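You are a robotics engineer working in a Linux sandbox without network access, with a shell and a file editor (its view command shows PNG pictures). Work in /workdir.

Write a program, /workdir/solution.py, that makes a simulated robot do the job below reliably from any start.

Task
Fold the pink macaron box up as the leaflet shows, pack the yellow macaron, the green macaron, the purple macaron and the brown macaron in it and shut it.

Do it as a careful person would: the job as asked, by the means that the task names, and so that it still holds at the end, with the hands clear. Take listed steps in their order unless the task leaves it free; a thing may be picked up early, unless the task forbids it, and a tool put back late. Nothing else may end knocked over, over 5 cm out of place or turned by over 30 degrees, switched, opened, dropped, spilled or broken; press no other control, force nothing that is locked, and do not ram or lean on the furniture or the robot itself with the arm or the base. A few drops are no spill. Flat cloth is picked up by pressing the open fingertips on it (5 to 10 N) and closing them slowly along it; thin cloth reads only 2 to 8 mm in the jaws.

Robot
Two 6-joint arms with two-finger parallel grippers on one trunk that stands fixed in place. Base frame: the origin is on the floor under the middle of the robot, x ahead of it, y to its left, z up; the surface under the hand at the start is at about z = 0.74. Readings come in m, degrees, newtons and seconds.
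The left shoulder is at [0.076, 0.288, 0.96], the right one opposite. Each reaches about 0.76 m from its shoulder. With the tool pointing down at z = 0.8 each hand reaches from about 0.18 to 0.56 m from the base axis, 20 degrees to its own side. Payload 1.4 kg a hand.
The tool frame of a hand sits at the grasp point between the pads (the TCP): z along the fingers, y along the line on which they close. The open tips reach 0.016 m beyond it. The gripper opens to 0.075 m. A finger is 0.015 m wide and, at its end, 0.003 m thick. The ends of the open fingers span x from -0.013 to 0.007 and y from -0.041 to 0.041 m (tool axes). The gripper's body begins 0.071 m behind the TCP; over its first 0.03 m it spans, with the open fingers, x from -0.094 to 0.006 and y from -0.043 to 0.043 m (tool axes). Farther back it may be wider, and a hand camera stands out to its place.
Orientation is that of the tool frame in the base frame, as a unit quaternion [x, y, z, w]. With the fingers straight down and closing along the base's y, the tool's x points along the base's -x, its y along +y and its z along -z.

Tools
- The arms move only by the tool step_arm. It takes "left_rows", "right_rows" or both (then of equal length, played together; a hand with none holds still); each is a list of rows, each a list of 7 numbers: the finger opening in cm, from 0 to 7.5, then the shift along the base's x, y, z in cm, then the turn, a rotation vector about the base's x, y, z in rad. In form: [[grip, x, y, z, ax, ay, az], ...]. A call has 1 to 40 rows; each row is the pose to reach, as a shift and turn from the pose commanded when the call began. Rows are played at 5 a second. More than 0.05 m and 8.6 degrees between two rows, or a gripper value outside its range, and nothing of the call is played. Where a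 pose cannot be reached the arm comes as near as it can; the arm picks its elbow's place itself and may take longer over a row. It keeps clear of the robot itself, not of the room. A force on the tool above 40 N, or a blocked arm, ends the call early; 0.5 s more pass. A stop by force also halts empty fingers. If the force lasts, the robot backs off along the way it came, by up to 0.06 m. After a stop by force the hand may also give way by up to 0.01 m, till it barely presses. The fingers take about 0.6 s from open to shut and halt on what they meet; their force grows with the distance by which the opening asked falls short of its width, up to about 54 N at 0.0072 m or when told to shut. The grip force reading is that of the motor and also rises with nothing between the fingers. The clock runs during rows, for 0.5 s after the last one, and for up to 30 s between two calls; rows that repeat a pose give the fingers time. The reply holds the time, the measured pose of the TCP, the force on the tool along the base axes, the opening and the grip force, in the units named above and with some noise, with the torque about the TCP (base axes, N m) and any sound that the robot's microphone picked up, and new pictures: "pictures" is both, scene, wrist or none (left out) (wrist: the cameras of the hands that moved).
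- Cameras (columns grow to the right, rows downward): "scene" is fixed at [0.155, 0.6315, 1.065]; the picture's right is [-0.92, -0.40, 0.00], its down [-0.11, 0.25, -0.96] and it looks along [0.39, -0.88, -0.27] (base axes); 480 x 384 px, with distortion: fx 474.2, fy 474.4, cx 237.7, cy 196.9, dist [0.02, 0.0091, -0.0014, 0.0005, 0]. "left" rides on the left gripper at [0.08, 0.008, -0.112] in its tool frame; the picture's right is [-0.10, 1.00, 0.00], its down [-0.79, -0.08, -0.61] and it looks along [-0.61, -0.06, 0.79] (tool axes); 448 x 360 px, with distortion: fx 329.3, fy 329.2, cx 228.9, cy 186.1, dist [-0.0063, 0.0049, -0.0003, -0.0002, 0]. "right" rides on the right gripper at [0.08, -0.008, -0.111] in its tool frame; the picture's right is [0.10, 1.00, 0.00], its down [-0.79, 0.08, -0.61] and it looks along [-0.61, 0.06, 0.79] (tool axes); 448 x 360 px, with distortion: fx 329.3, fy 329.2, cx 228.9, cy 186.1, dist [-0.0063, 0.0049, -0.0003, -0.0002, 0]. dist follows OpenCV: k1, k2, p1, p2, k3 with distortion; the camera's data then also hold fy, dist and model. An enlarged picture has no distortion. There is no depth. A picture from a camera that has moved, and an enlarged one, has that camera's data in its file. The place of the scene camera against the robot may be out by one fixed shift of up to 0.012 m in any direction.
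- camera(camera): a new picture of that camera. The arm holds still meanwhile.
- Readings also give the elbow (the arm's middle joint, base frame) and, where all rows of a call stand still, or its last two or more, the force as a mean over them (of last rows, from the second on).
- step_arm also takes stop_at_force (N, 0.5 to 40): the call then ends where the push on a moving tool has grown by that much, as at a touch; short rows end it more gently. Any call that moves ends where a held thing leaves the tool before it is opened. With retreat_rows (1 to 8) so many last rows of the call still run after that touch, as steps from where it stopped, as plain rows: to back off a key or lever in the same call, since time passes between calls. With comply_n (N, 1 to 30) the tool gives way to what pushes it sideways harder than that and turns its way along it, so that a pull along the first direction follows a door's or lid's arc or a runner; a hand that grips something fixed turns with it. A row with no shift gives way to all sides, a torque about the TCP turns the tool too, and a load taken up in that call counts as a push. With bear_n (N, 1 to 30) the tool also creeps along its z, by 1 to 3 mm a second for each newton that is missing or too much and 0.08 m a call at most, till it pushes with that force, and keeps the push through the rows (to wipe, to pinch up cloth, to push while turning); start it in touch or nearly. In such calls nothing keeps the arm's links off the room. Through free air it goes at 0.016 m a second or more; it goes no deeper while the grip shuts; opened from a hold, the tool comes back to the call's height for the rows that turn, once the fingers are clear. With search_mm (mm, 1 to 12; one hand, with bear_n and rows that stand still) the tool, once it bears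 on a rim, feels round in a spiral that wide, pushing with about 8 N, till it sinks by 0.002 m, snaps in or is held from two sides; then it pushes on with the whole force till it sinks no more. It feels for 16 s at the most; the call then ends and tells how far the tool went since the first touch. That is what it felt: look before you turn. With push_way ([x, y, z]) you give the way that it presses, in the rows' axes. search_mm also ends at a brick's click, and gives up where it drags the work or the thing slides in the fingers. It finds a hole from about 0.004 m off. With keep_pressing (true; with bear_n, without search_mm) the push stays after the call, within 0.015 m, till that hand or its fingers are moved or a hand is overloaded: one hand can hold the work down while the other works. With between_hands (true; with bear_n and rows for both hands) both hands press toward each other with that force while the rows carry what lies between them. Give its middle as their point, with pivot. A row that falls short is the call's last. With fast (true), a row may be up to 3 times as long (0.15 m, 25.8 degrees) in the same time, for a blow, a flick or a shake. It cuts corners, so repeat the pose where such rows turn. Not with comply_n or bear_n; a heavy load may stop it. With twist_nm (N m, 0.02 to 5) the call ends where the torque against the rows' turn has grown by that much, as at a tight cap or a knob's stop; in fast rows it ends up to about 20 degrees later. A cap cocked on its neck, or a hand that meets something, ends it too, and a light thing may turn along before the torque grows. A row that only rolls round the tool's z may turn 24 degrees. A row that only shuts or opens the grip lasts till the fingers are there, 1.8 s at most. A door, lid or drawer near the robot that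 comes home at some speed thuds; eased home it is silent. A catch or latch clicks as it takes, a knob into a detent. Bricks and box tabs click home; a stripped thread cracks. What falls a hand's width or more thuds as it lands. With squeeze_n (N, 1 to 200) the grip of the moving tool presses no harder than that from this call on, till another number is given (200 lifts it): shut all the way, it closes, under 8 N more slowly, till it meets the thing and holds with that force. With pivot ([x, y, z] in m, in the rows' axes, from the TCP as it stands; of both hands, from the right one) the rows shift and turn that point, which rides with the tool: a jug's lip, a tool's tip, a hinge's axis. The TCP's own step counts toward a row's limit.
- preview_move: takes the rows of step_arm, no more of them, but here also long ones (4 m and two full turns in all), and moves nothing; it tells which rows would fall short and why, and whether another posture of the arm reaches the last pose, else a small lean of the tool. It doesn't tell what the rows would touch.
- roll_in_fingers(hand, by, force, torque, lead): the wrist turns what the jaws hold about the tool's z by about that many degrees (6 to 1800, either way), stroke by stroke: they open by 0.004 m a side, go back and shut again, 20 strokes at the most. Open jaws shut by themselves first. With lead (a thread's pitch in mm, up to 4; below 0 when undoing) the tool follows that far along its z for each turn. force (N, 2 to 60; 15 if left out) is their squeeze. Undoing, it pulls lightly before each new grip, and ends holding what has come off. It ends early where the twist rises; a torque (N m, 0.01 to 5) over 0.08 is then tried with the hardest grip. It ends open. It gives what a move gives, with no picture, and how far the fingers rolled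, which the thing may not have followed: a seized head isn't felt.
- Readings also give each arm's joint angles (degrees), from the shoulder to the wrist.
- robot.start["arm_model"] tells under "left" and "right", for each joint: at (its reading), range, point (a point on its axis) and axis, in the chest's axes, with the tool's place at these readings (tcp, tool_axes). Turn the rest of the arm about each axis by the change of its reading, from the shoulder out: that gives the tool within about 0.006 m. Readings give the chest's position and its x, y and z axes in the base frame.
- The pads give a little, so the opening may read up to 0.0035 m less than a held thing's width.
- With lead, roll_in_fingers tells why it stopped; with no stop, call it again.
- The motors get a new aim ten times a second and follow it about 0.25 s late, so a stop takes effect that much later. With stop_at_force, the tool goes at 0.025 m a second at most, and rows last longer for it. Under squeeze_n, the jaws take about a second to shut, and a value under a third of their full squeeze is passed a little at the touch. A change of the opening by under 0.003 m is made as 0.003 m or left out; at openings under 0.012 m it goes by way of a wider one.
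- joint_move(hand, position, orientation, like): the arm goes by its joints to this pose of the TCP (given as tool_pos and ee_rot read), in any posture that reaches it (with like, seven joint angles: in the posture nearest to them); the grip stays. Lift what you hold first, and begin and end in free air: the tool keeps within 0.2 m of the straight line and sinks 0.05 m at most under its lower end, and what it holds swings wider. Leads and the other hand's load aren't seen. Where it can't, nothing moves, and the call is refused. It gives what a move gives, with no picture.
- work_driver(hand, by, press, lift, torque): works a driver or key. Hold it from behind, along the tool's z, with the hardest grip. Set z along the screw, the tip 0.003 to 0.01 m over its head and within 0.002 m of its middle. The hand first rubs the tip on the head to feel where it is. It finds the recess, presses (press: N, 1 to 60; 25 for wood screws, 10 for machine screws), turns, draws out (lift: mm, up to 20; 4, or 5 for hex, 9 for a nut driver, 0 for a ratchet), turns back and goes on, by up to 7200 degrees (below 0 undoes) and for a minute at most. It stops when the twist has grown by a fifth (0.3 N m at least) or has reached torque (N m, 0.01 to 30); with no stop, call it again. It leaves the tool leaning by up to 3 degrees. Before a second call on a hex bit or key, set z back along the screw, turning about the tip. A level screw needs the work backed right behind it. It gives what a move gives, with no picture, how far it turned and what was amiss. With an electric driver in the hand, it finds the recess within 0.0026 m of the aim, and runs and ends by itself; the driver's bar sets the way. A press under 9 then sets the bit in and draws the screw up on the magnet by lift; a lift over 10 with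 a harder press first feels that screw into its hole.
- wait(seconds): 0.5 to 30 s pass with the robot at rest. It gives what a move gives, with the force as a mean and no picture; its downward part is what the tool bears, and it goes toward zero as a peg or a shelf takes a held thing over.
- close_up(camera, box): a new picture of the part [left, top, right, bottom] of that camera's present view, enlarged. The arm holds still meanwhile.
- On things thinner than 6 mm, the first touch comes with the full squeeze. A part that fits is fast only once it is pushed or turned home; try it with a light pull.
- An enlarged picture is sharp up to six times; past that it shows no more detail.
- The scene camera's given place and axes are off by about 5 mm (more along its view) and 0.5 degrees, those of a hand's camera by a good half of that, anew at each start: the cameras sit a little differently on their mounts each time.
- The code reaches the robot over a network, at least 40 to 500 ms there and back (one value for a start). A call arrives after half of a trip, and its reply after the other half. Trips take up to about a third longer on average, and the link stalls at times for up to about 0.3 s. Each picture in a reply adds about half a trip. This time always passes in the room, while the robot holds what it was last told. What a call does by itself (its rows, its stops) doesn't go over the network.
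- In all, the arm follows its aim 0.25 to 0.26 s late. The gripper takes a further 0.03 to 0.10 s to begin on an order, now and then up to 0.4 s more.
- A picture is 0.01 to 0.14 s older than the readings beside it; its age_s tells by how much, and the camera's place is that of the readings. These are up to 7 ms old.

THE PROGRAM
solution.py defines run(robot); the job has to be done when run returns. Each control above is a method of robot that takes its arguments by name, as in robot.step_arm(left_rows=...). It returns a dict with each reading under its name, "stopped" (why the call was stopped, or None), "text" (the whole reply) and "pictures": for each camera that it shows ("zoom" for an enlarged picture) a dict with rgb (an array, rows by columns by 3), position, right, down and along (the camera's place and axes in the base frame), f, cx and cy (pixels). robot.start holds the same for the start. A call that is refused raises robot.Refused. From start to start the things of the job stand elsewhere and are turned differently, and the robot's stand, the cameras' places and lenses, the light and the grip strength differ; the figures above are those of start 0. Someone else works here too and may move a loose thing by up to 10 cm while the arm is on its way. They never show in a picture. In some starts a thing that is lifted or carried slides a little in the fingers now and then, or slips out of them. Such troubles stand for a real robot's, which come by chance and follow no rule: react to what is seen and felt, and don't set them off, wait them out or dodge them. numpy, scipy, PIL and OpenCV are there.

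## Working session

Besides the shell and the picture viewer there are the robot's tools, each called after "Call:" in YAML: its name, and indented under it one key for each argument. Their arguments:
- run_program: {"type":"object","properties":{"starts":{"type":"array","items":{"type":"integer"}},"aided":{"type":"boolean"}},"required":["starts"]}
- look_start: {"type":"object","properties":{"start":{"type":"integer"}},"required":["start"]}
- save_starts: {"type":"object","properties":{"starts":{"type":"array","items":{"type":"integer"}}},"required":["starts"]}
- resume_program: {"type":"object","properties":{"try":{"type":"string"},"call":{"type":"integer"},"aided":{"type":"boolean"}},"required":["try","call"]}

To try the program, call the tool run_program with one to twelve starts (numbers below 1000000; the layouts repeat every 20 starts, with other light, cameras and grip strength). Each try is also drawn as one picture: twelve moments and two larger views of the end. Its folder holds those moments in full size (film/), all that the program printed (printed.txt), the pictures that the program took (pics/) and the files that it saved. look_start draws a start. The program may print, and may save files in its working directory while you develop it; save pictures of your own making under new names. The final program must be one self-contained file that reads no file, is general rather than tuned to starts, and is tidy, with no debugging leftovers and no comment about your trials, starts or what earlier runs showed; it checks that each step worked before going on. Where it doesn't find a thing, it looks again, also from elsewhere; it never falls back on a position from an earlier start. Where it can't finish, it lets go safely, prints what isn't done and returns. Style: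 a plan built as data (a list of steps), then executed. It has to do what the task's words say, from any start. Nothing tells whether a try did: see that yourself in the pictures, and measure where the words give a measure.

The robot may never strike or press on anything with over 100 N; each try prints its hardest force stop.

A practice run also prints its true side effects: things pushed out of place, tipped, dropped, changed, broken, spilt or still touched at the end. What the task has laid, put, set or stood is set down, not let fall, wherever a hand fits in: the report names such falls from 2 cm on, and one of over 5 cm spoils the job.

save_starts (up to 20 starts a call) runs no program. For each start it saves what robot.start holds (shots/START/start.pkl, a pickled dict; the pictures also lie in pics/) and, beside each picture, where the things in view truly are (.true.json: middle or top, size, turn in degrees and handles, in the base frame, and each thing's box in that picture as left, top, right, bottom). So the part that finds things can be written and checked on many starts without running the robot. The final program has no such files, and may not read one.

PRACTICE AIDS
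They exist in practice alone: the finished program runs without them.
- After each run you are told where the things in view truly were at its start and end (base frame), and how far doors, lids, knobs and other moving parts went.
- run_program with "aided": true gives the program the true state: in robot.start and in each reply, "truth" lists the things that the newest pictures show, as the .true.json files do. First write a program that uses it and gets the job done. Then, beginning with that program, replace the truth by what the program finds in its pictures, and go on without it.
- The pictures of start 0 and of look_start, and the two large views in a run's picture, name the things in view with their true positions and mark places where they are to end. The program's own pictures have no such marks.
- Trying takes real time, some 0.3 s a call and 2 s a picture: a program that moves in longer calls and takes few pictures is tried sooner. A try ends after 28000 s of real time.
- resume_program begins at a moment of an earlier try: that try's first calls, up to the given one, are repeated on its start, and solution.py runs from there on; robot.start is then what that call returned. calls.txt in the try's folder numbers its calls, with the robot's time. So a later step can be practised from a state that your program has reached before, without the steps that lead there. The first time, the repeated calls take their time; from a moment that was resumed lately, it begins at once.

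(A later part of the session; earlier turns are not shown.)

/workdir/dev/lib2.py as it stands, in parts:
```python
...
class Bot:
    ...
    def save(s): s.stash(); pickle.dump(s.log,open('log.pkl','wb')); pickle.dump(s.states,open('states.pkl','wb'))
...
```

Call:
run_program:
  starts: [103,104,105,106,107,108,109,110,116]

```text
start 103: the program ran to its end; ended at 1326 s after 677 calls; force stops 0; side effects: none; picture: runs/103_start103/film.png
truly, at the start (base frame, m): pink macaron box middle [0.322, 0.075, 0.741], turned 157.0 degrees; macaron middle [0.539, 0.169, 0.757], turned 90.0 degrees; pink macaron box inside top [0.321, 0.073, 0.743], turned 157.0 degrees; macaron middle [0.539, 0.089, 0.757], turned 130.0 degrees; macaron middle [0.538, 0.009, 0.757], turned 170.0 degrees; macaron middle [0.538, -0.071, 0.757], turned -150.0 degrees; pink macaron box left lid wing middle [0.322, -0.142, 0.741], turned to 0.0 degrees (shut 90.0, open 0.0); pink macaron box wall top middle [0.372, 0.192, 0.741], turned to -0.0 degrees (shut 90.0, open 0.0); pink macaron box inner wall middle [0.383, 0.217, 0.741], turned to 0.0 degrees (shut 90.0, open 0.0); pink macaron box front wall middle [0.361, 0.167, 0.741], turned to -0.0 degrees (shut 90.0, open 0.0); pink macaron box right front ear middle [0.274, 0.206, 0.741], turned to -0.0 degrees (shut 90.0, open 0.0); pink macaron box lid middle [0.245, -0.106, 0.741], turned to -0.0 degrees (shut 90.0, open 0.0); pink macaron box left back ear middle [0.37, -0.055, 0.741], turned to 0.0 degrees (shut 90.0, open 0.0); pink macaron box back wall middle [0.282, -0.018, 0.741], turned to -0.0 degrees (shut 90.0, open 0.0); pink macaron box lid flap middle [0.209, -0.189, 0.741], turned to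 0.0 degrees (shut 90.0, open 0.0); pink macaron box left front ear middle [0.45, 0.131, 0.741], turned to -0.0 degrees (shut 90.0, open 0.0)
truly, at the end (base frame, m): pink macaron box middle [0.348, 0.069, 0.741], turned 179.0 degrees; pink macaron box wall top middle [0.349, 0.142, 0.79], turned to 89.4 degrees (shut 90.0, open 0.0); pink macaron box front wall middle [0.349, 0.146, 0.766], turned to 89.4 degrees (shut 90.0, open 0.0); pink macaron box right front ear middle [0.307, 0.143, 0.766], turned to 89.6 degrees (shut 90.0, open 0.0); pink macaron box lid flap middle [0.349, 0.134, 0.764], turned to 84.8 degrees (shut 90.0, open 0.0); pink macaron box lid middle [0.348, 0.062, 0.786], turned to 94.8 degrees (shut 90.0, open 0.0); pink macaron box right side middle [0.276, 0.07, 0.766], turned to 89.6 degrees (shut 90.0, open 0.0); pink macaron box right lid wing middle [0.282, 0.065, 0.768], turned to 95.2 degrees (shut 90.0, open 0.0); pink macaron box left lid wing middle [0.413, 0.063, 0.768], turned to 95.9 degrees (shut 90.0, open 0.0); pink macaron box left side middle [0.419, 0.067, 0.766], turned to 89.6 degrees (shut 90.0, open 0.0); pink macaron box back wall middle [0.346, -0.009, 0.766], turned to 87.5 degrees (shut 90.0, open 0.0); pink macaron box right back ear middle [0.302, -0.004, 0.766], turned to 89.4 degrees (shut 90.0, open 0.0); long plate middle [0.538, 0.049, 0.743], turned -90.0 degrees; roller handle middle [0.52, 0.445, 0.767], turned -90.0 degrees; leaflet middle [0.692, 0.053, 0.873], turned -89.0 degrees
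truly, parts that move: pink macaron box left lid wing turns from 90 (shut) to 0 (open) degrees: 0 at the start, -0.7 to 172 on the way, 95.9 at the end; pink macaron box wall top turns from 90 (shut) to 0 (open) degrees: -0 at the start, -0 to 98 on the way, 89.4 at the end; pink macaron box inner wall turns from 90 (shut) to 0 (open) degrees: 0 at the start, -2.2 to 110.4 on the way, 89.7 at the end; pink macaron box front wall turns from 90 (shut) to 0 (open) degrees: -0 at the start, -0 to 90.5 on the way, 89.4 at the end; pink macaron box right front ear turns from 90 (shut) to 0 (open) degrees: -0 at the start, -72.6 to 167.9 on the way, 89.6 at the end; pink macaron box lid turns from 90 (shut) to 0 (open) degrees: -0 at the start, -0.4 to 94.8 on the way, 94.8 at the end; pink macaron box left back ear turns from 90 (shut) to 0 (open) degrees: 0 at the start, -71.1 to 166.8 on the way, 89.4 at the end; pink macaron box back wall turns from 90 (shut) to 0 (open) degrees: -0 at the start, -1.3 to 90.5 on the way, 87.5 at the end
The box is folded, packed and shut.

start 104: the program ran to its end; ended at 1285 s after 711 calls; force stops 0; side effects: none; picture: runs/103_start104/film.png
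truly, at the start (base frame, m): pink macaron box middle [0.355, 0.013, 0.741], turned 162.0 degrees; macaron middle [0.546, 0.011, 0.757], turned -89.0 degrees; pink macaron box inside top [0.354, 0.011, 0.743], turned 162.0 degrees; macaron middle [0.545, 0.091, 0.757], turned -49.0 degrees; macaron middle [0.544, 0.171, 0.757], turned -9.0 degrees; macaron middle [0.543, 0.251, 0.757], turned 31.0 degrees; pink macaron box back wall middle [0.323, -0.083, 0.741], turned to -0.0 degrees (shut 90.0, open 0.0); pink macaron box right back ear middle [0.233, -0.052, 0.741], turned to 0.0 degrees (shut 90.0, open 0.0); pink macaron box left back ear middle [0.414, -0.112, 0.741], turned to 0.0 degrees (shut 90.0, open 0.0); pink macaron box lid middle [0.293, -0.173, 0.741], turned to -0.0 degrees (shut 90.0, open 0.0); pink macaron box right side middle [0.264, 0.043, 0.741], turned to -0.0 degrees (shut 90.0, open 0.0); pink macaron box right lid wing middle [0.211, -0.149, 0.741], turned to 0.0 degrees (shut 90.0, open 0.0); pink macaron box left side middle [0.446, -0.017, 0.741], turned to -0.0 degrees (shut 90.0, open 0.0); pink macaron box left lid wing middle [0.373, -0.203, 0.741], turned to 0.0 degrees (shut 90.0, open 0.0); pink macaron box right front ear middle [0.296, 0.14, 0.741], turned to -0.0 degrees (shut 90.0, open 0.0); pink macaron box front wall middle [0.386, 0.109, 0.741], turned to -0.0 degrees (shut 90.0, open 0.0)
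truly, at the end (base frame, m): pink macaron box middle [0.335, 0.072, 0.741], turned 179.0 degrees; pink macaron box inside top [0.335, 0.071, 0.743], turned 179.0 degrees; pink macaron box wall top middle [0.336, 0.146, 0.789], turned to 90.8 degrees (shut 90.0, open 0.0); pink macaron box front wall middle [0.336, 0.149, 0.766], turned to 89.4 degrees (shut 90.0, open 0.0); pink macaron box right front ear middle [0.294, 0.146, 0.766], turned to 89.6 degrees (shut 90.0, open 0.0); pink macaron box inner wall middle [0.336, 0.142, 0.766], turned to 88.4 degrees (shut 90.0, open 0.0); pink macaron box lid flap middle [0.336, 0.138, 0.763], turned to 84.6 degrees (shut 90.0, open 0.0); pink macaron box lid middle [0.335, 0.065, 0.786], turned to 95.1 degrees (shut 90.0, open 0.0); pink macaron box right side middle [0.264, 0.073, 0.766], turned to 89.7 degrees (shut 90.0, open 0.0); pink macaron box right lid wing middle [0.27, 0.068, 0.768], turned to 95.2 degrees (shut 90.0, open 0.0); pink macaron box left lid wing middle [0.4, 0.067, 0.768], turned to 96.3 degrees (shut 90.0, open 0.0); pink macaron box left side middle [0.407, 0.071, 0.766], turned to 89.7 degrees (shut 90.0, open 0.0); pink macaron box back wall middle [0.334, -0.005, 0.766], turned to 87.6 degrees (shut 90.0, open 0.0); pink macaron box right back ear middle [0.29, 0.0, 0.766], turned to 89.4 degrees (shut 90.0, open 0.0); long plate middle [0.545, 0.131, 0.743], turned 91.0 degrees; roller handle middle [0.52, 0.445, 0.767], turned -90.0 degrees
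truly, parts that move: pink macaron box back wall turns from 90 (shut) to 0 (open) degrees: -0 at the start, -1.4 to 90.5 on the way, 87.6 at the end; pink macaron box right back ear turns from 90 (shut) to 0 (open) degrees: 0 at the start, -78.3 to 167.6 on the way, 89.4 at the end; pink macaron box left back ear turns from 90 (shut) to 0 (open) degrees: 0 at the start, -77.8 to 167.5 on the way, 89.4 at the end; pink macaron box lid turns from 90 (shut) to 0 (open) degrees: -0 at the start, -1.6 to 95.1 on the way, 95.1 at the end; pink macaron box right side turns from 90 (shut) to 0 (open) degrees: -0 at the start, -0 to 161.1 on the way, 89.7 at the end; pink macaron box right lid wing turns from 90 (shut) to 0 (open) degrees: 0 at the start, 0 to 172 on the way, 95.2 at the end; pink macaron box left side turns from 90 (shut) to 0 (open) degrees: -0 at the start, -0 to 160.9 on the way, 89.7 at the end; pink macaron box left lid wing turns from 90 (shut) to 0 (open) degrees: 0 at the start, -0.4 to 172 on the way, 96.3 at the end
The box is folded, packed and shut.

start 105: the program ran to its end; ended at 1333 s after 684 calls; force stops 0; side effects: none; picture: runs/103_start105/film.png
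truly, at the start (base frame, m): pink macaron box middle [0.318, 0.009, 0.741], turned -174.0 degrees; macaron middle [0.544, 0.131, 0.757], turned 87.0 degrees; pink macaron box inside top [0.318, 0.007, 0.743], turned -174.0 degrees; macaron middle [0.539, 0.052, 0.757], turned 127.0 degrees; macaron middle [0.535, -0.028, 0.757], turned 167.0 degrees; macaron middle [0.53, -0.108, 0.757], turned -153.0 degrees; pink macaron box back wall middle [0.327, -0.092, 0.741], turned to -0.0 degrees (shut 90.0, open 0.0); pink macaron box right back ear middle [0.232, -0.1, 0.741], turned to 0.0 degrees (shut 90.0, open 0.0); pink macaron box lid middle [0.336, -0.187, 0.741], turned to 0.0 degrees (shut 90.0, open 0.0); pink macaron box right lid wing middle [0.252, -0.198, 0.741], turned to 0.0 degrees (shut 90.0, open 0.0); pink macaron box left back ear middle [0.422, -0.082, 0.741], turned to 0.0 degrees (shut 90.0, open 0.0); pink macaron box wall top middle [0.305, 0.136, 0.741], turned to -0.0 degrees (shut 90.0, open 0.0); pink macaron box right side middle [0.222, -0.001, 0.741], turned to -0.0 degrees (shut 90.0, open 0.0); pink macaron box front wall middle [0.308, 0.109, 0.741], turned to -0.0 degrees (shut 90.0, open 0.0); pink macaron box inner wall middle [0.303, 0.163, 0.741], turned to 0.0 degrees (shut 90.0, open 0.0); pink macaron box left lid wing middle [0.422, -0.182, 0.741], turned to 0.0 degrees (shut 90.0, open 0.0)
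truly, at the end (base frame, m): pink macaron box middle [0.337, 0.074, 0.741], turned 179.0 degrees; pink macaron box inside top [0.337, 0.072, 0.743], turned 179.0 degrees; pink macaron box wall top middle [0.338, 0.147, 0.789], turned to 91.7 degrees (shut 90.0, open 0.0); pink macaron box front wall middle [0.338, 0.151, 0.766], turned to 89.4 degrees (shut 90.0, open 0.0); pink macaron box inner wall middle [0.338, 0.144, 0.766], turned to 87.5 degrees (shut 90.0, open 0.0); pink macaron box lid flap middle [0.338, 0.139, 0.764], turned to 84.7 degrees (shut 90.0, open 0.0); pink macaron box lid middle [0.337, 0.067, 0.786], turned to 94.9 degrees (shut 90.0, open 0.0); pink macaron box right side middle [0.266, 0.075, 0.766], turned to 91.1 degrees (shut 90.0, open 0.0); pink macaron box right lid wing middle [0.272, 0.07, 0.768], turned to 96.6 degrees (shut 90.0, open 0.0); pink macaron box left lid wing middle [0.401, 0.068, 0.768], turned to 96.8 degrees (shut 90.0, open 0.0); pink macaron box left side middle [0.408, 0.072, 0.766], turned to 89.7 degrees (shut 90.0, open 0.0); pink macaron box back wall middle [0.335, -0.004, 0.766], turned to 87.6 degrees (shut 90.0, open 0.0); pink macaron box right back ear middle [0.291, 0.001, 0.765], turned to 89.5 degrees (shut 90.0, open 0.0); beaded ring middle [0.33, 0.395, 0.745], turned -90.0 degrees; ribbed ring middle [0.425, 0.395, 0.747], turned -90.0 degrees; long plate middle [0.537, 0.012, 0.743], turned -93.0 degrees
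truly, parts that move: pink macaron box back wall turns from 90 (shut) to 0 (open) degrees: -0 at the start, -1.4 to 90.5 on the way, 87.6 at the end; pink macaron box right back ear turns from 90 (shut) to 0 (open) degrees: 0 at the start, -78.8 to 167.7 on the way, 89.5 at the end; pink macaron box lid turns from 90 (shut) to 0 (open) degrees: 0 at the start, -0.4 to 94.9 on the way, 94.9 at the end; pink macaron box right lid wing turns from 90 (shut) to 0 (open) degrees: 0 at the start, 0 to 172 on the way, 96.6 at the end; pink macaron box left back ear turns from 90 (shut) to 0 (open) degrees: 0 at the start, -38.2 to 168 on the way, 89.4 at the end; pink macaron box wall top turns from 90 (shut) to 0 (open) degrees: -0 at the start, -0 to 112.9 on the way, 91.7 at the end; pink macaron box right side turns from 90 (shut) to 0 (open) degrees: -0 at the start, -0 to 161.3 on the way, 91.1 at the end; pink macaron box front wall turns from 90 (shut) to 0 (open) degrees: -0 at the start, -0.2 to 90.5 on the way, 89.4 at the end
The box is folded, packed and shut.

start 106: the program ran to its end; ended at 1473 s after 662 calls; force stops 0; side effects: none; picture: runs/103_start106/film.png
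truly, at the start (base frame, m): pink macaron box middle [0.337, -0.035, 0.741], turned 162.0 degrees; macaron middle [0.545, 0.12, 0.757], turned 90.0 degrees; pink macaron box inside top [0.336, -0.037, 0.743], turned 162.0 degrees; macaron middle [0.545, 0.04, 0.757], turned 130.0 degrees; macaron middle [0.545, -0.04, 0.757], turned 170.0 degrees; macaron middle [0.545, -0.12, 0.757], turned -150.0 degrees; pink macaron box right front ear middle [0.277, 0.092, 0.741], turned to -0.0 degrees (shut 90.0, open 0.0); pink macaron box inner wall middle [0.384, 0.113, 0.741], turned to 0.0 degrees (shut 90.0, open 0.0); pink macaron box wall top middle [0.375, 0.087, 0.741], turned to -0.0 degrees (shut 90.0, open 0.0); pink macaron box front wall middle [0.367, 0.061, 0.741], turned to -0.0 degrees (shut 90.0, open 0.0); pink macaron box right back ear middle [0.215, -0.102, 0.741], turned to 0.0 degrees (shut 90.0, open 0.0); pink macaron box back wall middle [0.306, -0.131, 0.741], turned to -0.0 degrees (shut 90.0, open 0.0); pink macaron box right side middle [0.246, -0.006, 0.741], turned to -0.0 degrees (shut 90.0, open 0.0); pink macaron box right lid wing middle [0.195, -0.199, 0.741], turned to 0.0 degrees (shut 90.0, open 0.0); pink macaron box lid middle [0.277, -0.222, 0.741], turned to -0.0 degrees (shut 90.0, open 0.0); pink macaron box left front ear middle [0.459, 0.034, 0.741], turned to -0.0 degrees (shut 90.0, open 0.0)
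truly, at the end (base frame, m): pink macaron box middle [0.344, 0.072, 0.741], turned 179.0 degrees; pink macaron box inside top [0.344, 0.071, 0.743], turned 179.0 degrees; pink macaron box wall top middle [0.345, 0.146, 0.79], turned to 90.3 degrees (shut 90.0, open 0.0); pink macaron box front wall middle [0.345, 0.149, 0.766], turned to 89.4 degrees (shut 90.0, open 0.0); pink macaron box inner wall middle [0.345, 0.142, 0.766], turned to 88.8 degrees (shut 90.0, open 0.0); pink macaron box lid flap middle [0.345, 0.137, 0.763], turned to 84.6 degrees (shut 90.0, open 0.0); pink macaron box lid middle [0.344, 0.065, 0.786], turned to 95.1 degrees (shut 90.0, open 0.0); pink macaron box right side middle [0.273, 0.073, 0.766], turned to 91.0 degrees (shut 90.0, open 0.0); pink macaron box right lid wing middle [0.279, 0.068, 0.768], turned to 97.4 degrees (shut 90.0, open 0.0); pink macaron box left lid wing middle [0.408, 0.067, 0.768], turned to 97.4 degrees (shut 90.0, open 0.0); pink macaron box left side middle [0.415, 0.071, 0.766], turned to 89.8 degrees (shut 90.0, open 0.0); pink macaron box back wall middle [0.343, -0.005, 0.766], turned to 87.6 degrees (shut 90.0, open 0.0); pink macaron box right back ear middle [0.299, -0.001, 0.765], turned to 89.5 degrees (shut 90.0, open 0.0); long plate middle [0.545, 0.0, 0.743], turned -90.0 degrees; leaflet middle [0.694, 0.009, 0.873], turned -89.0 degrees
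truly, parts that move: pink macaron box right front ear turns from 90 (shut) to 0 (open) degrees: -0 at the start, -77.9 to 166.2 on the way, 89.6 at the end; pink macaron box inner wall turns from 90 (shut) to 0 (open) degrees: 0 at the start, -1 to 110.4 on the way, 88.8 at the end; pink macaron box wall top turns from 90 (shut) to 0 (open) degrees: -0 at the start, -0 to 98.2 on the way, 90.3 at the end; pink macaron box front wall turns from 90 (shut) to 0 (open) degrees: -0 at the start, -0.1 to 90.5 on the way, 89.4 at the end; pink macaron box right back ear turns from 90 (shut) to 0 (open) degrees: 0 at the start, -77.8 to 166.3 on the way, 89.5 at the end; pink macaron box back wall turns from 90 (shut) to 0 (open) degrees: -0 at the start, -1.4 to 90.5 on the way, 87.6 at the end; pink macaron box right side turns from 90 (shut) to 0 (open) degrees: -0 at the start, -0 to 160.9 on the way, 91 at the end; pink macaron box right lid wing turns from 90 (shut) to 0 (open) degrees: 0 at the start, 0 to 172 on the way, 97.4 at the end
The box is folded, packed and shut.

start 107: the program ran to its end; ended at 1397 s after 803 calls; force stops 0; side effects: none; picture: runs/103_start107/film.png
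truly, at the start (base frame, m): pink macaron box middle [0.323, 0.026, 0.741], turned -178.0 degrees; macaron middle [0.492, 0.042, 0.757], turned 86.0 degrees; pink macaron box inside top [0.323, 0.024, 0.743], turned -178.0 degrees; macaron middle [0.487, -0.038, 0.757], turned 126.0 degrees; macaron middle [0.481, -0.118, 0.757], turned 166.0 degrees; macaron middle [0.475, -0.198, 0.757], turned -154.0 degrees; pink macaron box front wall middle [0.32, 0.127, 0.741], turned to -0.0 degrees (shut 90.0, open 0.0); pink macaron box wall top middle [0.319, 0.154, 0.741], turned to -0.0 degrees (shut 90.0, open 0.0); pink macaron box inner wall middle [0.318, 0.181, 0.741], turned to 0.0 degrees (shut 90.0, open 0.0); pink macaron box right front ear middle [0.224, 0.126, 0.741], turned to -0.0 degrees (shut 90.0, open 0.0); pink macaron box left front ear middle [0.415, 0.131, 0.741], turned to -0.0 degrees (shut 90.0, open 0.0); pink macaron box right side middle [0.227, 0.023, 0.741], turned to -0.0 degrees (shut 90.0, open 0.0); pink macaron box left side middle [0.418, 0.029, 0.741], turned to -0.0 degrees (shut 90.0, open 0.0); pink macaron box right lid wing middle [0.243, -0.176, 0.741], turned to 0.0 degrees (shut 90.0, open 0.0); pink macaron box lid middle [0.329, -0.17, 0.741], turned to 0.0 degrees (shut 90.0, open 0.0); beaded ring middle [0.28, 0.295, 0.745], turned -90.0 degrees
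truly, at the end (base frame, m): pink macaron box middle [0.341, 0.071, 0.741], turned -180.0 degrees; pink macaron box inside top [0.341, 0.069, 0.743], turned -180.0 degrees; pink macaron box wall top middle [0.341, 0.145, 0.789], turned to 91.7 degrees (shut 90.0, open 0.0); pink macaron box front wall middle [0.341, 0.148, 0.766], turned to 89.4 degrees (shut 90.0, open 0.0); pink macaron box inner wall middle [0.341, 0.141, 0.766], turned to 87.4 degrees (shut 90.0, open 0.0); pink macaron box lid flap middle [0.341, 0.136, 0.763], turned to 84.6 degrees (shut 90.0, open 0.0); pink macaron box lid middle [0.341, 0.064, 0.786], turned to 95.1 degrees (shut 90.0, open 0.0); pink macaron box right side middle [0.27, 0.071, 0.766], turned to 90.3 degrees (shut 90.0, open 0.0); pink macaron box right lid wing middle [0.276, 0.066, 0.768], turned to 95.0 degrees (shut 90.0, open 0.0); beaded ring middle [0.28, 0.295, 0.745], turned -90.0 degrees; ribbed ring middle [0.375, 0.295, 0.747], turned -90.0 degrees; pink macaron box left lid wing middle [0.406, 0.066, 0.768], turned to 95.8 degrees (shut 90.0, open 0.0); pink macaron box left side middle [0.412, 0.071, 0.766], turned to 89.8 degrees (shut 90.0, open 0.0); pink macaron box back wall middle [0.341, -0.006, 0.766], turned to 87.6 degrees (shut 90.0, open 0.0); pink macaron box right back ear middle [0.297, -0.002, 0.765], turned to 89.4 degrees (shut 90.0, open 0.0); roller handle middle [0.47, 0.295, 0.767], turned -90.0 degrees
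truly, parts that move: pink macaron box front wall turns from 90 (shut) to 0 (open) degrees: -0 at the start, -0.1 to 90.5 on the way, 89.4 at the end; pink macaron box wall top turns from 90 (shut) to 0 (open) degrees: -0 at the start, -0 to 113.2 on the way, 91.7 at the end; pink macaron box inner wall turns from 90 (shut) to 0 (open) degrees: 0 at the start, -3 to 110.7 on the way, 87.4 at the end; pink macaron box right front ear turns from 90 (shut) to 0 (open) degrees: -0 at the start, -78.8 to 166.7 on the way, 89.6 at the end; pink macaron box left front ear turns from 90 (shut) to 0 (open) degrees: -0 at the start, -76.4 to 166.4 on the way, 89.6 at the end; pink macaron box right side turns from 90 (shut) to 0 (open) degrees: -0 at the start, -0 to 161.3 on the way, 90.3 at the end; pink macaron box left side turns from 90 (shut) to 0 (open) degrees: -0 at the start, -0 to 160.5 on the way, 89.8 at the end; pink macaron box right lid wing turns from 90 (shut) to 0 (open) degrees: 0 at the start, 0 to 172 on the way, 95 at the end
The box is folded, packed and shut.

start 108: the program ran to its end; ended at 1321 s after 713 calls; force stops 0; side effects: none; picture: runs/103_start108/film.png
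truly, at the start (base frame, m): pink macaron box middle [0.381, 0.069, 0.741], turned 146.0 degrees; macaron middle [0.595, 0.12, 0.757], turned 90.0 degrees; pink macaron box inside top [0.38, 0.067, 0.743], turned 146.0 degrees; macaron middle [0.595, 0.04, 0.757], turned 130.0 degrees; macaron middle [0.595, -0.04, 0.757], turned 170.0 degrees; macaron middle [0.595, -0.12, 0.757], turned -150.0 degrees; pink macaron box lid middle [0.27, -0.093, 0.741], turned to -0.0 degrees (shut 90.0, open 0.0); pink macaron box left lid wing middle [0.339, -0.144, 0.741], turned to 0.0 degrees (shut 90.0, open 0.0); pink macaron box back wall middle [0.324, -0.014, 0.741], turned to -0.0 degrees (shut 90.0, open 0.0); pink macaron box left back ear middle [0.403, -0.068, 0.741], turned to 0.0 degrees (shut 90.0, open 0.0); pink macaron box lid flap middle [0.219, -0.168, 0.741], turned to 0.0 degrees (shut 90.0, open 0.0); pink macaron box right lid wing middle [0.198, -0.048, 0.741], turned to 0.0 degrees (shut 90.0, open 0.0); pink macaron box right side middle [0.302, 0.123, 0.741], turned to -0.0 degrees (shut 90.0, open 0.0); pink macaron box right front ear middle [0.359, 0.207, 0.741], turned to -0.0 degrees (shut 90.0, open 0.0); pink macaron box right back ear middle [0.245, 0.04, 0.741], turned to 0.0 degrees (shut 90.0, open 0.0); pink macaron box left side middle [0.46, 0.015, 0.741], turned to -0.0 degrees (shut 90.0, open 0.0)
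truly, at the end (base frame, m): pink macaron box middle [0.353, 0.073, 0.741], turned 179.0 degrees; pink macaron box inside top [0.353, 0.071, 0.743], turned 179.0 degrees; pink macaron box wall top middle [0.354, 0.146, 0.789], turned to 90.7 degrees (shut 90.0, open 0.0); pink macaron box front wall middle [0.354, 0.149, 0.766], turned to 89.4 degrees (shut 90.0, open 0.0); pink macaron box right front ear middle [0.312, 0.147, 0.765], turned to 89.6 degrees (shut 90.0, open 0.0); pink macaron box inner wall middle [0.354, 0.142, 0.766], turned to 88.5 degrees (shut 90.0, open 0.0); pink macaron box lid flap middle [0.354, 0.138, 0.763], turned to 84.6 degrees (shut 90.0, open 0.0); pink macaron box lid middle [0.352, 0.066, 0.786], turned to 95.0 degrees (shut 90.0, open 0.0); pink macaron box right side middle [0.281, 0.074, 0.766], turned to 90.4 degrees (shut 90.0, open 0.0); pink macaron box right lid wing middle [0.287, 0.069, 0.768], turned to 94.9 degrees (shut 90.0, open 0.0); pink macaron box left lid wing middle [0.417, 0.066, 0.768], turned to 96.2 degrees (shut 90.0, open 0.0); pink macaron box left side middle [0.424, 0.071, 0.766], turned to 89.8 degrees (shut 90.0, open 0.0); pink macaron box back wall middle [0.351, -0.005, 0.766], turned to 87.6 degrees (shut 90.0, open 0.0); pink macaron box right back ear middle [0.307, 0.0, 0.765], turned to 89.5 degrees (shut 90.0, open 0.0); beaded ring middle [0.38, 0.395, 0.745], turned -90.0 degrees; ribbed ring middle [0.475, 0.395, 0.747], turned -90.0 degrees
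truly, parts that move: pink macaron box lid turns from 90 (shut) to 0 (open) degrees: -0 at the start, -0.4 to 95 on the way, 95 at the end; pink macaron box left lid wing turns from 90 (shut) to 0 (open) degrees: 0 at the start, -0.6 to 172 on the way, 96.2 at the end; pink macaron box back wall turns from 90 (shut) to 0 (open) degrees: -0 at the start, -1.4 to 90.5 on the way, 87.6 at the end; pink macaron box left back ear turns from 90 (shut) to 0 (open) degrees: 0 at the start, -77.6 to 165.9 on the way, 89.4 at the end; pink macaron box lid flap turns from 90 (shut) to 0 (open) degrees: 0 at the start, -14.7 to 129.5 on the way, 84.6 at the end; pink macaron box right lid wing turns from 90 (shut) to 0 (open) degrees: 0 at the start, 0 to 170.6 on the way, 94.9 at the end; pink macaron box right side turns from 90 (shut) to 0 (open) degrees: -0 at the start, -0 to 161.4 on the way, 90.4 at the end; pink macaron box right front ear turns from 90 (shut) to 0 (open) degrees: -0 at the start, -78.9 to 165.8 on the way, 89.6 at the end
The box is folded, packed and shut.

start 109: the program ran to its end; ended at 1508 s after 880 calls; force stops 1, the hardest at 40 N; side effects: none; picture: runs/103_start109/film.png
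truly, at the start (base frame, m): pink macaron box middle [0.317, -0.06, 0.741], turned 179.0 degrees; macaron middle [0.495, 0.09, 0.757], turned 90.0 degrees; pink macaron box inside top [0.317, -0.062, 0.743], turned 179.0 degrees; macaron middle [0.495, 0.01, 0.757], turned 130.0 degrees; macaron middle [0.495, -0.07, 0.757], turned 170.0 degrees; macaron middle [0.496, -0.15, 0.757], turned -150.0 degrees; pink macaron box left lid wing middle [0.4, -0.26, 0.741], turned to 0.0 degrees (shut 90.0, open 0.0); pink macaron box lid middle [0.315, -0.256, 0.741], turned to -0.0 degrees (shut 90.0, open 0.0); pink macaron box left back ear middle [0.411, -0.161, 0.741], turned to 0.0 degrees (shut 90.0, open 0.0); pink macaron box back wall middle [0.316, -0.161, 0.741], turned to -0.0 degrees (shut 90.0, open 0.0); spacer ring middle [0.28, 0.485, 0.745], turned -90.0 degrees; beaded ring middle [0.28, 0.395, 0.745], turned -90.0 degrees; pink macaron box lid flap middle [0.314, -0.347, 0.741], turned to -0.0 degrees (shut 90.0, open 0.0); ribbed ring middle [0.375, 0.395, 0.747], turned -90.0 degrees; fluted ring middle [0.375, 0.485, 0.744], turned -90.0 degrees; roller axle middle [0.39, 0.61, 0.845], turned -90.0 degrees
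truly, at the end (base frame, m): pink macaron box middle [0.338, 0.073, 0.741], turned -179.0 degrees; pink macaron box inside top [0.338, 0.072, 0.743], turned -179.0 degrees; pink macaron box wall top middle [0.337, 0.147, 0.79], turned to 89.3 degrees (shut 90.0, open 0.0); pink macaron box front wall middle [0.337, 0.15, 0.766], turned to 89.4 degrees (shut 90.0, open 0.0); pink macaron box right front ear middle [0.295, 0.146, 0.766], turned to 89.6 degrees (shut 90.0, open 0.0); pink macaron box inner wall middle [0.337, 0.143, 0.766], turned to 89.9 degrees (shut 90.0, open 0.0); pink macaron box lid flap middle [0.337, 0.138, 0.764], turned to 84.6 degrees (shut 90.0, open 0.0); pink macaron box lid middle [0.338, 0.066, 0.786], turned to 95.0 degrees (shut 90.0, open 0.0); pink macaron box right side middle [0.266, 0.073, 0.766], turned to 90.0 degrees (shut 90.0, open 0.0); pink macaron box right lid wing middle [0.272, 0.068, 0.768], turned to 94.7 degrees (shut 90.0, open 0.0); pink macaron box left lid wing middle [0.403, 0.069, 0.768], turned to 94.9 degrees (shut 90.0, open 0.0); pink macaron box left side middle [0.409, 0.074, 0.766], turned to 89.7 degrees (shut 90.0, open 0.0); pink macaron box back wall middle [0.339, -0.004, 0.766], turned to 87.6 degrees (shut 90.0, open 0.0); pink macaron box right back ear middle [0.294, -0.001, 0.765], turned to 89.4 degrees (shut 90.0, open 0.0); beaded ring middle [0.28, 0.395, 0.745], turned -90.0 degrees; long plate middle [0.497, -0.029, 0.743], turned -89.0 degrees
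truly, parts that move: pink macaron box left lid wing turns from 90 (shut) to 0 (open) degrees: 0 at the start, -0.4 to 172 on the way, 94.9 at the end; pink macaron box lid turns from 90 (shut) to 0 (open) degrees: -0 at the start, -1.7 to 95 on the way, 95 at the end; pink macaron box left back ear turns from 90 (shut) to 0 (open) degrees: 0 at the start, -66.5 to 167.1 on the way, 89.4 at the end; pink macaron box back wall turns from 90 (shut) to 0 (open) degrees: -0 at the start, -1.4 to 90.5 on the way, 87.6 at the end; pink macaron box lid flap turns from 90 (shut) to 0 (open) degrees: -0 at the start, -12.6 to 129.8 on the way, 84.6 at the end; pink macaron box inner wall turns from 90 (shut) to 0 (open) degrees: -0 at the start, -3.5 to 109.8 on the way, 89.9 at the end; pink macaron box wall top turns from 90 (shut) to 0 (open) degrees: -0 at the start, -0 to 109.3 on the way, 89.3 at the end; pink macaron box left side turns from 90 (shut) to 0 (open) degrees: -0 at the start, -0 to 157.4 on the way, 89.7 at the end
fold the near side up: the move was stopped: stopped in row 3 (left hand): the force on the tool passed its limit at 40 N (the readings are from after the stop); the commanded pose is now the measured one
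pack the yellow macaron: the box does not stay in its place
The box is folded, packed and shut.

start 110: the program ran to its end; ended at 1198 s after 678 calls; force stops 0; side effects: none; picture: runs/103_start110/film.png
truly, at the start (base frame, m): pink macaron box middle [0.357, -0.044, 0.741], turned 167.0 degrees; macaron middle [0.544, 0.151, 0.757], turned 89.0 degrees; pink macaron box inside top [0.356, -0.046, 0.743], turned 167.0 degrees; macaron middle [0.543, 0.071, 0.757], turned 129.0 degrees; macaron middle [0.542, -0.009, 0.757], turned 169.0 degrees; macaron middle [0.54, -0.089, 0.757], turned -151.0 degrees; pink macaron box right front ear middle [0.286, 0.077, 0.741], turned to -0.0 degrees (shut 90.0, open 0.0); pink macaron box right back ear middle [0.242, -0.121, 0.741], turned to 0.0 degrees (shut 90.0, open 0.0); pink macaron box right side middle [0.263, -0.023, 0.741], turned to -0.0 degrees (shut 90.0, open 0.0); pink macaron box front wall middle [0.379, 0.054, 0.741], turned to -0.0 degrees (shut 90.0, open 0.0); pink macaron box back wall middle [0.335, -0.143, 0.741], turned to -0.0 degrees (shut 90.0, open 0.0); pink macaron box wall top middle [0.385, 0.081, 0.741], turned to -0.0 degrees (shut 90.0, open 0.0); pink macaron box inner wall middle [0.391, 0.107, 0.741], turned to 0.0 degrees (shut 90.0, open 0.0); pink macaron box right lid wing middle [0.23, -0.22, 0.741], turned to 0.0 degrees (shut 90.0, open 0.0); pink macaron box lid middle [0.314, -0.236, 0.741], turned to -0.0 degrees (shut 90.0, open 0.0); pink macaron box left back ear middle [0.428, -0.163, 0.741], turned to 0.0 degrees (shut 90.0, open 0.0)
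truly, at the end (base frame, m): pink macaron box middle [0.341, 0.073, 0.741], turned -179.0 degrees; pink macaron box inside top [0.341, 0.072, 0.743], turned -179.0 degrees; pink macaron box wall top middle [0.34, 0.147, 0.789], turned to 92.1 degrees (shut 90.0, open 0.0); pink macaron box front wall middle [0.34, 0.15, 0.766], turned to 89.4 degrees (shut 90.0, open 0.0); pink macaron box right front ear middle [0.298, 0.146, 0.766], turned to 89.6 degrees (shut 90.0, open 0.0); pink macaron box inner wall middle [0.341, 0.143, 0.766], turned to 87.0 degrees (shut 90.0, open 0.0); pink macaron box lid flap middle [0.341, 0.139, 0.763], turned to 84.6 degrees (shut 90.0, open 0.0); pink macaron box lid middle [0.341, 0.066, 0.786], turned to 95.1 degrees (shut 90.0, open 0.0); pink macaron box right side middle [0.27, 0.073, 0.766], turned to 89.7 degrees (shut 90.0, open 0.0); pink macaron box right lid wing middle [0.276, 0.068, 0.768], turned to 93.9 degrees (shut 90.0, open 0.0); pink macaron box left lid wing middle [0.407, 0.069, 0.768], turned to 95.3 degrees (shut 90.0, open 0.0); pink macaron box left side middle [0.413, 0.074, 0.766], turned to 89.7 degrees (shut 90.0, open 0.0); pink macaron box back wall middle [0.342, -0.004, 0.766], turned to 87.6 degrees (shut 90.0, open 0.0); pink macaron box right back ear middle [0.297, -0.001, 0.766], turned to 89.4 degrees (shut 90.0, open 0.0); beaded ring middle [0.33, 0.395, 0.745], turned -90.0 degrees; ribbed ring middle [0.425, 0.395, 0.747], turned -90.0 degrees
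truly, parts that move: pink macaron box right front ear turns from 90 (shut) to 0 (open) degrees: -0 at the start, -69.9 to 166.6 on the way, 89.6 at the end; pink macaron box right back ear turns from 90 (shut) to 0 (open) degrees: 0 at the start, -69.9 to 166.6 on the way, 89.4 at the end; pink macaron box right side turns from 90 (shut) to 0 (open) degrees: -0 at the start, -0 to 158.4 on the way, 89.7 at the end; pink macaron box front wall turns from 90 (shut) to 0 (open) degrees: -0 at the start, -0.1 to 90.5 on the way, 89.4 at the end; pink macaron box back wall turns from 90 (shut) to 0 (open) degrees: -0 at the start, -1.4 to 90.5 on the way, 87.6 at the end; pink macaron box wall top turns from 90 (shut) to 0 (open) degrees: -0 at the start, -0 to 104.1 on the way, 92.1 at the end; pink macaron box inner wall turns from 90 (shut) to 0 (open) degrees: 0 at the start, -3.7 to 105.1 on the way, 87 at the end; pink macaron box right lid wing turns from 90 (shut) to 0 (open) degrees: 0 at the start, 0 to 172 on the way, 93.9 at the end
The box is folded, packed and shut.

start 116: the program ran to its end; ended at 1987 s after 1104 calls; force stops 0; side effects: none; picture: runs/103_start116/film.png
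truly, at the start (base frame, m): pink macaron box middle [0.229, 0.154, 0.741], turned -175.0 degrees; macaron middle [0.444, 0.177, 0.757], turned 86.0 degrees; macaron middle [0.439, 0.097, 0.757], turned 126.0 degrees; macaron middle [0.434, 0.018, 0.757], turned 166.0 degrees; macaron middle [0.428, -0.062, 0.757], turned -154.0 degrees; pink macaron box left lid wing middle [0.331, -0.038, 0.741], turned to 0.0 degrees (shut 90.0, open 0.0); pink macaron box lid middle [0.245, -0.042, 0.741], turned to 0.0 degrees (shut 90.0, open 0.0); pink macaron box lid flap middle [0.253, -0.133, 0.741], turned to 0.0 degrees (shut 90.0, open 0.0); pink macaron box left back ear middle [0.333, 0.062, 0.741], turned to 0.0 degrees (shut 90.0, open 0.0); pink macaron box back wall middle [0.237, 0.053, 0.741], turned to -0.0 degrees (shut 90.0, open 0.0); pink macaron box left front ear middle [0.316, 0.264, 0.741], turned to -0.0 degrees (shut 90.0, open 0.0); long plate middle [0.436, 0.057, 0.743], turned -94.0 degrees; pink macaron box front wall middle [0.221, 0.254, 0.741], turned to -0.0 degrees (shut 90.0, open 0.0); pink macaron box wall top middle [0.219, 0.281, 0.741], turned to -0.0 degrees (shut 90.0, open 0.0); pink macaron box inner wall middle [0.216, 0.308, 0.741], turned to 0.0 degrees (shut 90.0, open 0.0); pink macaron box left side middle [0.324, 0.161, 0.741], turned to -0.0 degrees (shut 90.0, open 0.0)
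truly, at the end (base frame, m): pink macaron box middle [0.316, 0.073, 0.741], turned 179.0 degrees; pink macaron box inside top [0.316, 0.072, 0.743], turned 179.0 degrees; pink macaron box wall top middle [0.317, 0.147, 0.789], turned to 92.7 degrees (shut 90.0, open 0.0); pink macaron box front wall middle [0.317, 0.15, 0.766], turned to 89.4 degrees (shut 90.0, open 0.0); pink macaron box right front ear middle [0.274, 0.147, 0.766], turned to 89.6 degrees (shut 90.0, open 0.0); pink macaron box inner wall middle [0.317, 0.143, 0.765], turned to 86.4 degrees (shut 90.0, open 0.0); pink macaron box lid flap middle [0.317, 0.138, 0.763], turned to 84.6 degrees (shut 90.0, open 0.0); pink macaron box lid middle [0.316, 0.066, 0.786], turned to 95.1 degrees (shut 90.0, open 0.0); pink macaron box right side middle [0.244, 0.074, 0.766], turned to 89.8 degrees (shut 90.0, open 0.0); pink macaron box right lid wing middle [0.25, 0.07, 0.768], turned to 95.4 degrees (shut 90.0, open 0.0); pink macaron box left lid wing middle [0.381, 0.067, 0.768], turned to 95.6 degrees (shut 90.0, open 0.0); pink macaron box left side middle [0.387, 0.072, 0.766], turned to 89.8 degrees (shut 90.0, open 0.0); pink macaron box back wall middle [0.314, -0.004, 0.766], turned to 87.6 degrees (shut 90.0, open 0.0); pink macaron box right back ear middle [0.27, 0.001, 0.766], turned to 89.4 degrees (shut 90.0, open 0.0); long plate middle [0.461, 0.056, 0.743], turned -91.0 degrees; ribbed ring middle [0.325, 0.445, 0.747], turned -90.0 degrees
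truly, parts that move: pink macaron box left lid wing turns from 90 (shut) to 0 (open) degrees: 0 at the start, 0 to 172 on the way, 95.6 at the end; pink macaron box lid turns from 90 (shut) to 0 (open) degrees: 0 at the start, -1.4 to 95.1 on the way, 95.1 at the end; pink macaron box lid flap turns from 90 (shut) to 0 (open) degrees: 0 at the start, -8.1 to 129.3 on the way, 84.6 at the end; pink macaron box left back ear turns from 90 (shut) to 0 (open) degrees: 0 at the start, -69.9 to 168.5 on the way, 89.4 at the end; pink macaron box back wall turns from 90 (shut) to 0 (open) degrees: -0 at the start, -1.3 to 90.5 on the way, 87.6 at the end; pink macaron box left front ear turns from 90 (shut) to 0 (open) degrees: -0 at the start, -63.9 to 166.2 on the way, 89.6 at the end; pink macaron box front wall turns from 90 (shut) to 0 (open) degrees: -0 at the start, -0.1 to 90.5 on the way, 89.4 at the end; pink macaron box wall top turns from 90 (shut) to 0 (open) degrees: -0 at the start, -0 to 113.3 on the way, 92.7 at the end
The box is folded, packed and shut.
```

```bash
cd /workdir/runs; ls 103_start109/pics | wc -l; ls 103_start109/pics | grep png | tail -60 | tr '\n' ' '; echo; cat 103_start109/printed.txt; ls 103_start109/film; cat /workdir/t/mk.py | head -60
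```

```text
222
504_left.png 506_left.png 522_right.png 539_right.png 556_right.png 569_right.png 586_right.png 600_right.png 615_right.png 623_left.png 624_right.png 629_left.png 631_left.png 647_right.png 656_left.png 663_left.png 668_left.png 670_left.png 681_left.png 684_left.png 686_left.png 692_left.png 694_left.png 696_left.png 698_left.png 708_left.png 709_right.png 714_left.png 736_left.png 739_left.png 742_left.png 747_right.png 750_right.png 753_right.png 758_left.png 760_left.png 771_left.png 774_left.png 776_left.png 782_left.png 806_left.png 811_right.png 815_right.png 817_right.png 823_right.png 838_right.png 843_right.png 846_right.png 848_right.png 854_right.png 874_right.png 879_right.png 882_right.png 884_right.png 890_right.png 911_right.png 916_left.png 918_left.png 942_left.png 943_right.png 
fold the near side up: the move was stopped: stopped in row 3 (left hand): the force on the tool passed its limit at 40 N (the readings are from after the stop); the commanded pose is now the measured one
pack the yellow macaron: the box does not stay in its place
The box is folded, packed and shut.
00_0s.png
01_55s.png
02_98s.png
03_152s.png
04_246s.png
05_340s.png
06_529s.png
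07_691s.png
08_854s.png
09_1052s.png
10_1230s.png
11_1508s.png
"mk.py [res=RUN_START:step] [last=N] [trust=1] [film=cam,u,v,z,size,fn,fn..] [final=1]"
import sys,glob,pickle
o=dict(a.split('=') for a in sys.argv[1:]); src=''.join(open(f).read() for f in sorted(glob.glob('/workdir/src/*.py')))
if not o.get('final'):
    st=s0=None
    if 'res' in o:
        r,i=o['res'].split(':'); d=f'/workdir/runs/{r}/'; z=pickle.load(open(d+'states.pkl','rb'))[int(i)]; st=pickle.dumps(z); print('resume',r,'call',z['n'])
        s0=pickle.load(open(d+'log.pkl','rb'))['start']; s0={k:v for k,v in s0.items() if k not in('text','truth')}; s0['pictures']={c:{k:v for k,v in p.items() if k!='rgb'} for c,p in s0['pictures'].items()}
    f=o.get('film'); f=f and f.split(','); f=f and (f[0],[float(x) for x in f[1:4]],float(f[4]),f[5:])
    src+=open('/workdir/t/harness.py').read()+f"STATE={st!r}\nSTART0=_pk.loads({pickle.dumps(s0)!r})\nLAST={o.get('last')}\nTRUST={o.get('trust',0)}\nFILM={f!r}\n"+(open(o['extra']).read() if 'extra' in o else '')
open('/workdir/solution.py','w').write(src)
```

```bash
cd /workdir/runs; cat > /tmp/sheet.py <<'E'
import sys
from PIL import Image, ImageDraw
out,cols,*fs=sys.argv[1:]; cols=int(cols); w,h=336,270
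S=Image.new('RGB',(w*cols,h*((len(fs)+cols-1)//cols)))
for i,f in enumerate(fs):
    im=Image.open(f).convert('RGB').resize((w,h)); ImageDraw.Draw(im).text((3,3),f.split('/')[0][-8:]+' '+f.split('/')[-1],fill=(0,0,255)); S.paste(im,(i%cols*w,i//cols*h))
S.save(out)
E
python3 /tmp/sheet.py /tmp/a.png 4 $(for n in 670_left 681_left 684_left 686_left 692_left 694_left 696_left 698_left 708_left 714_left 736_left 758_left; do echo 103_start109/pics/$n.png; done)
python3 /tmp/sheet.py /tmp/b.png 4 $(for d in 102_start10? 103_start1??; do echo $d/pics/$(ls $d/pics | grep png | sort -n | tail -5 | head -1); done)
```

```text
(no output)
```

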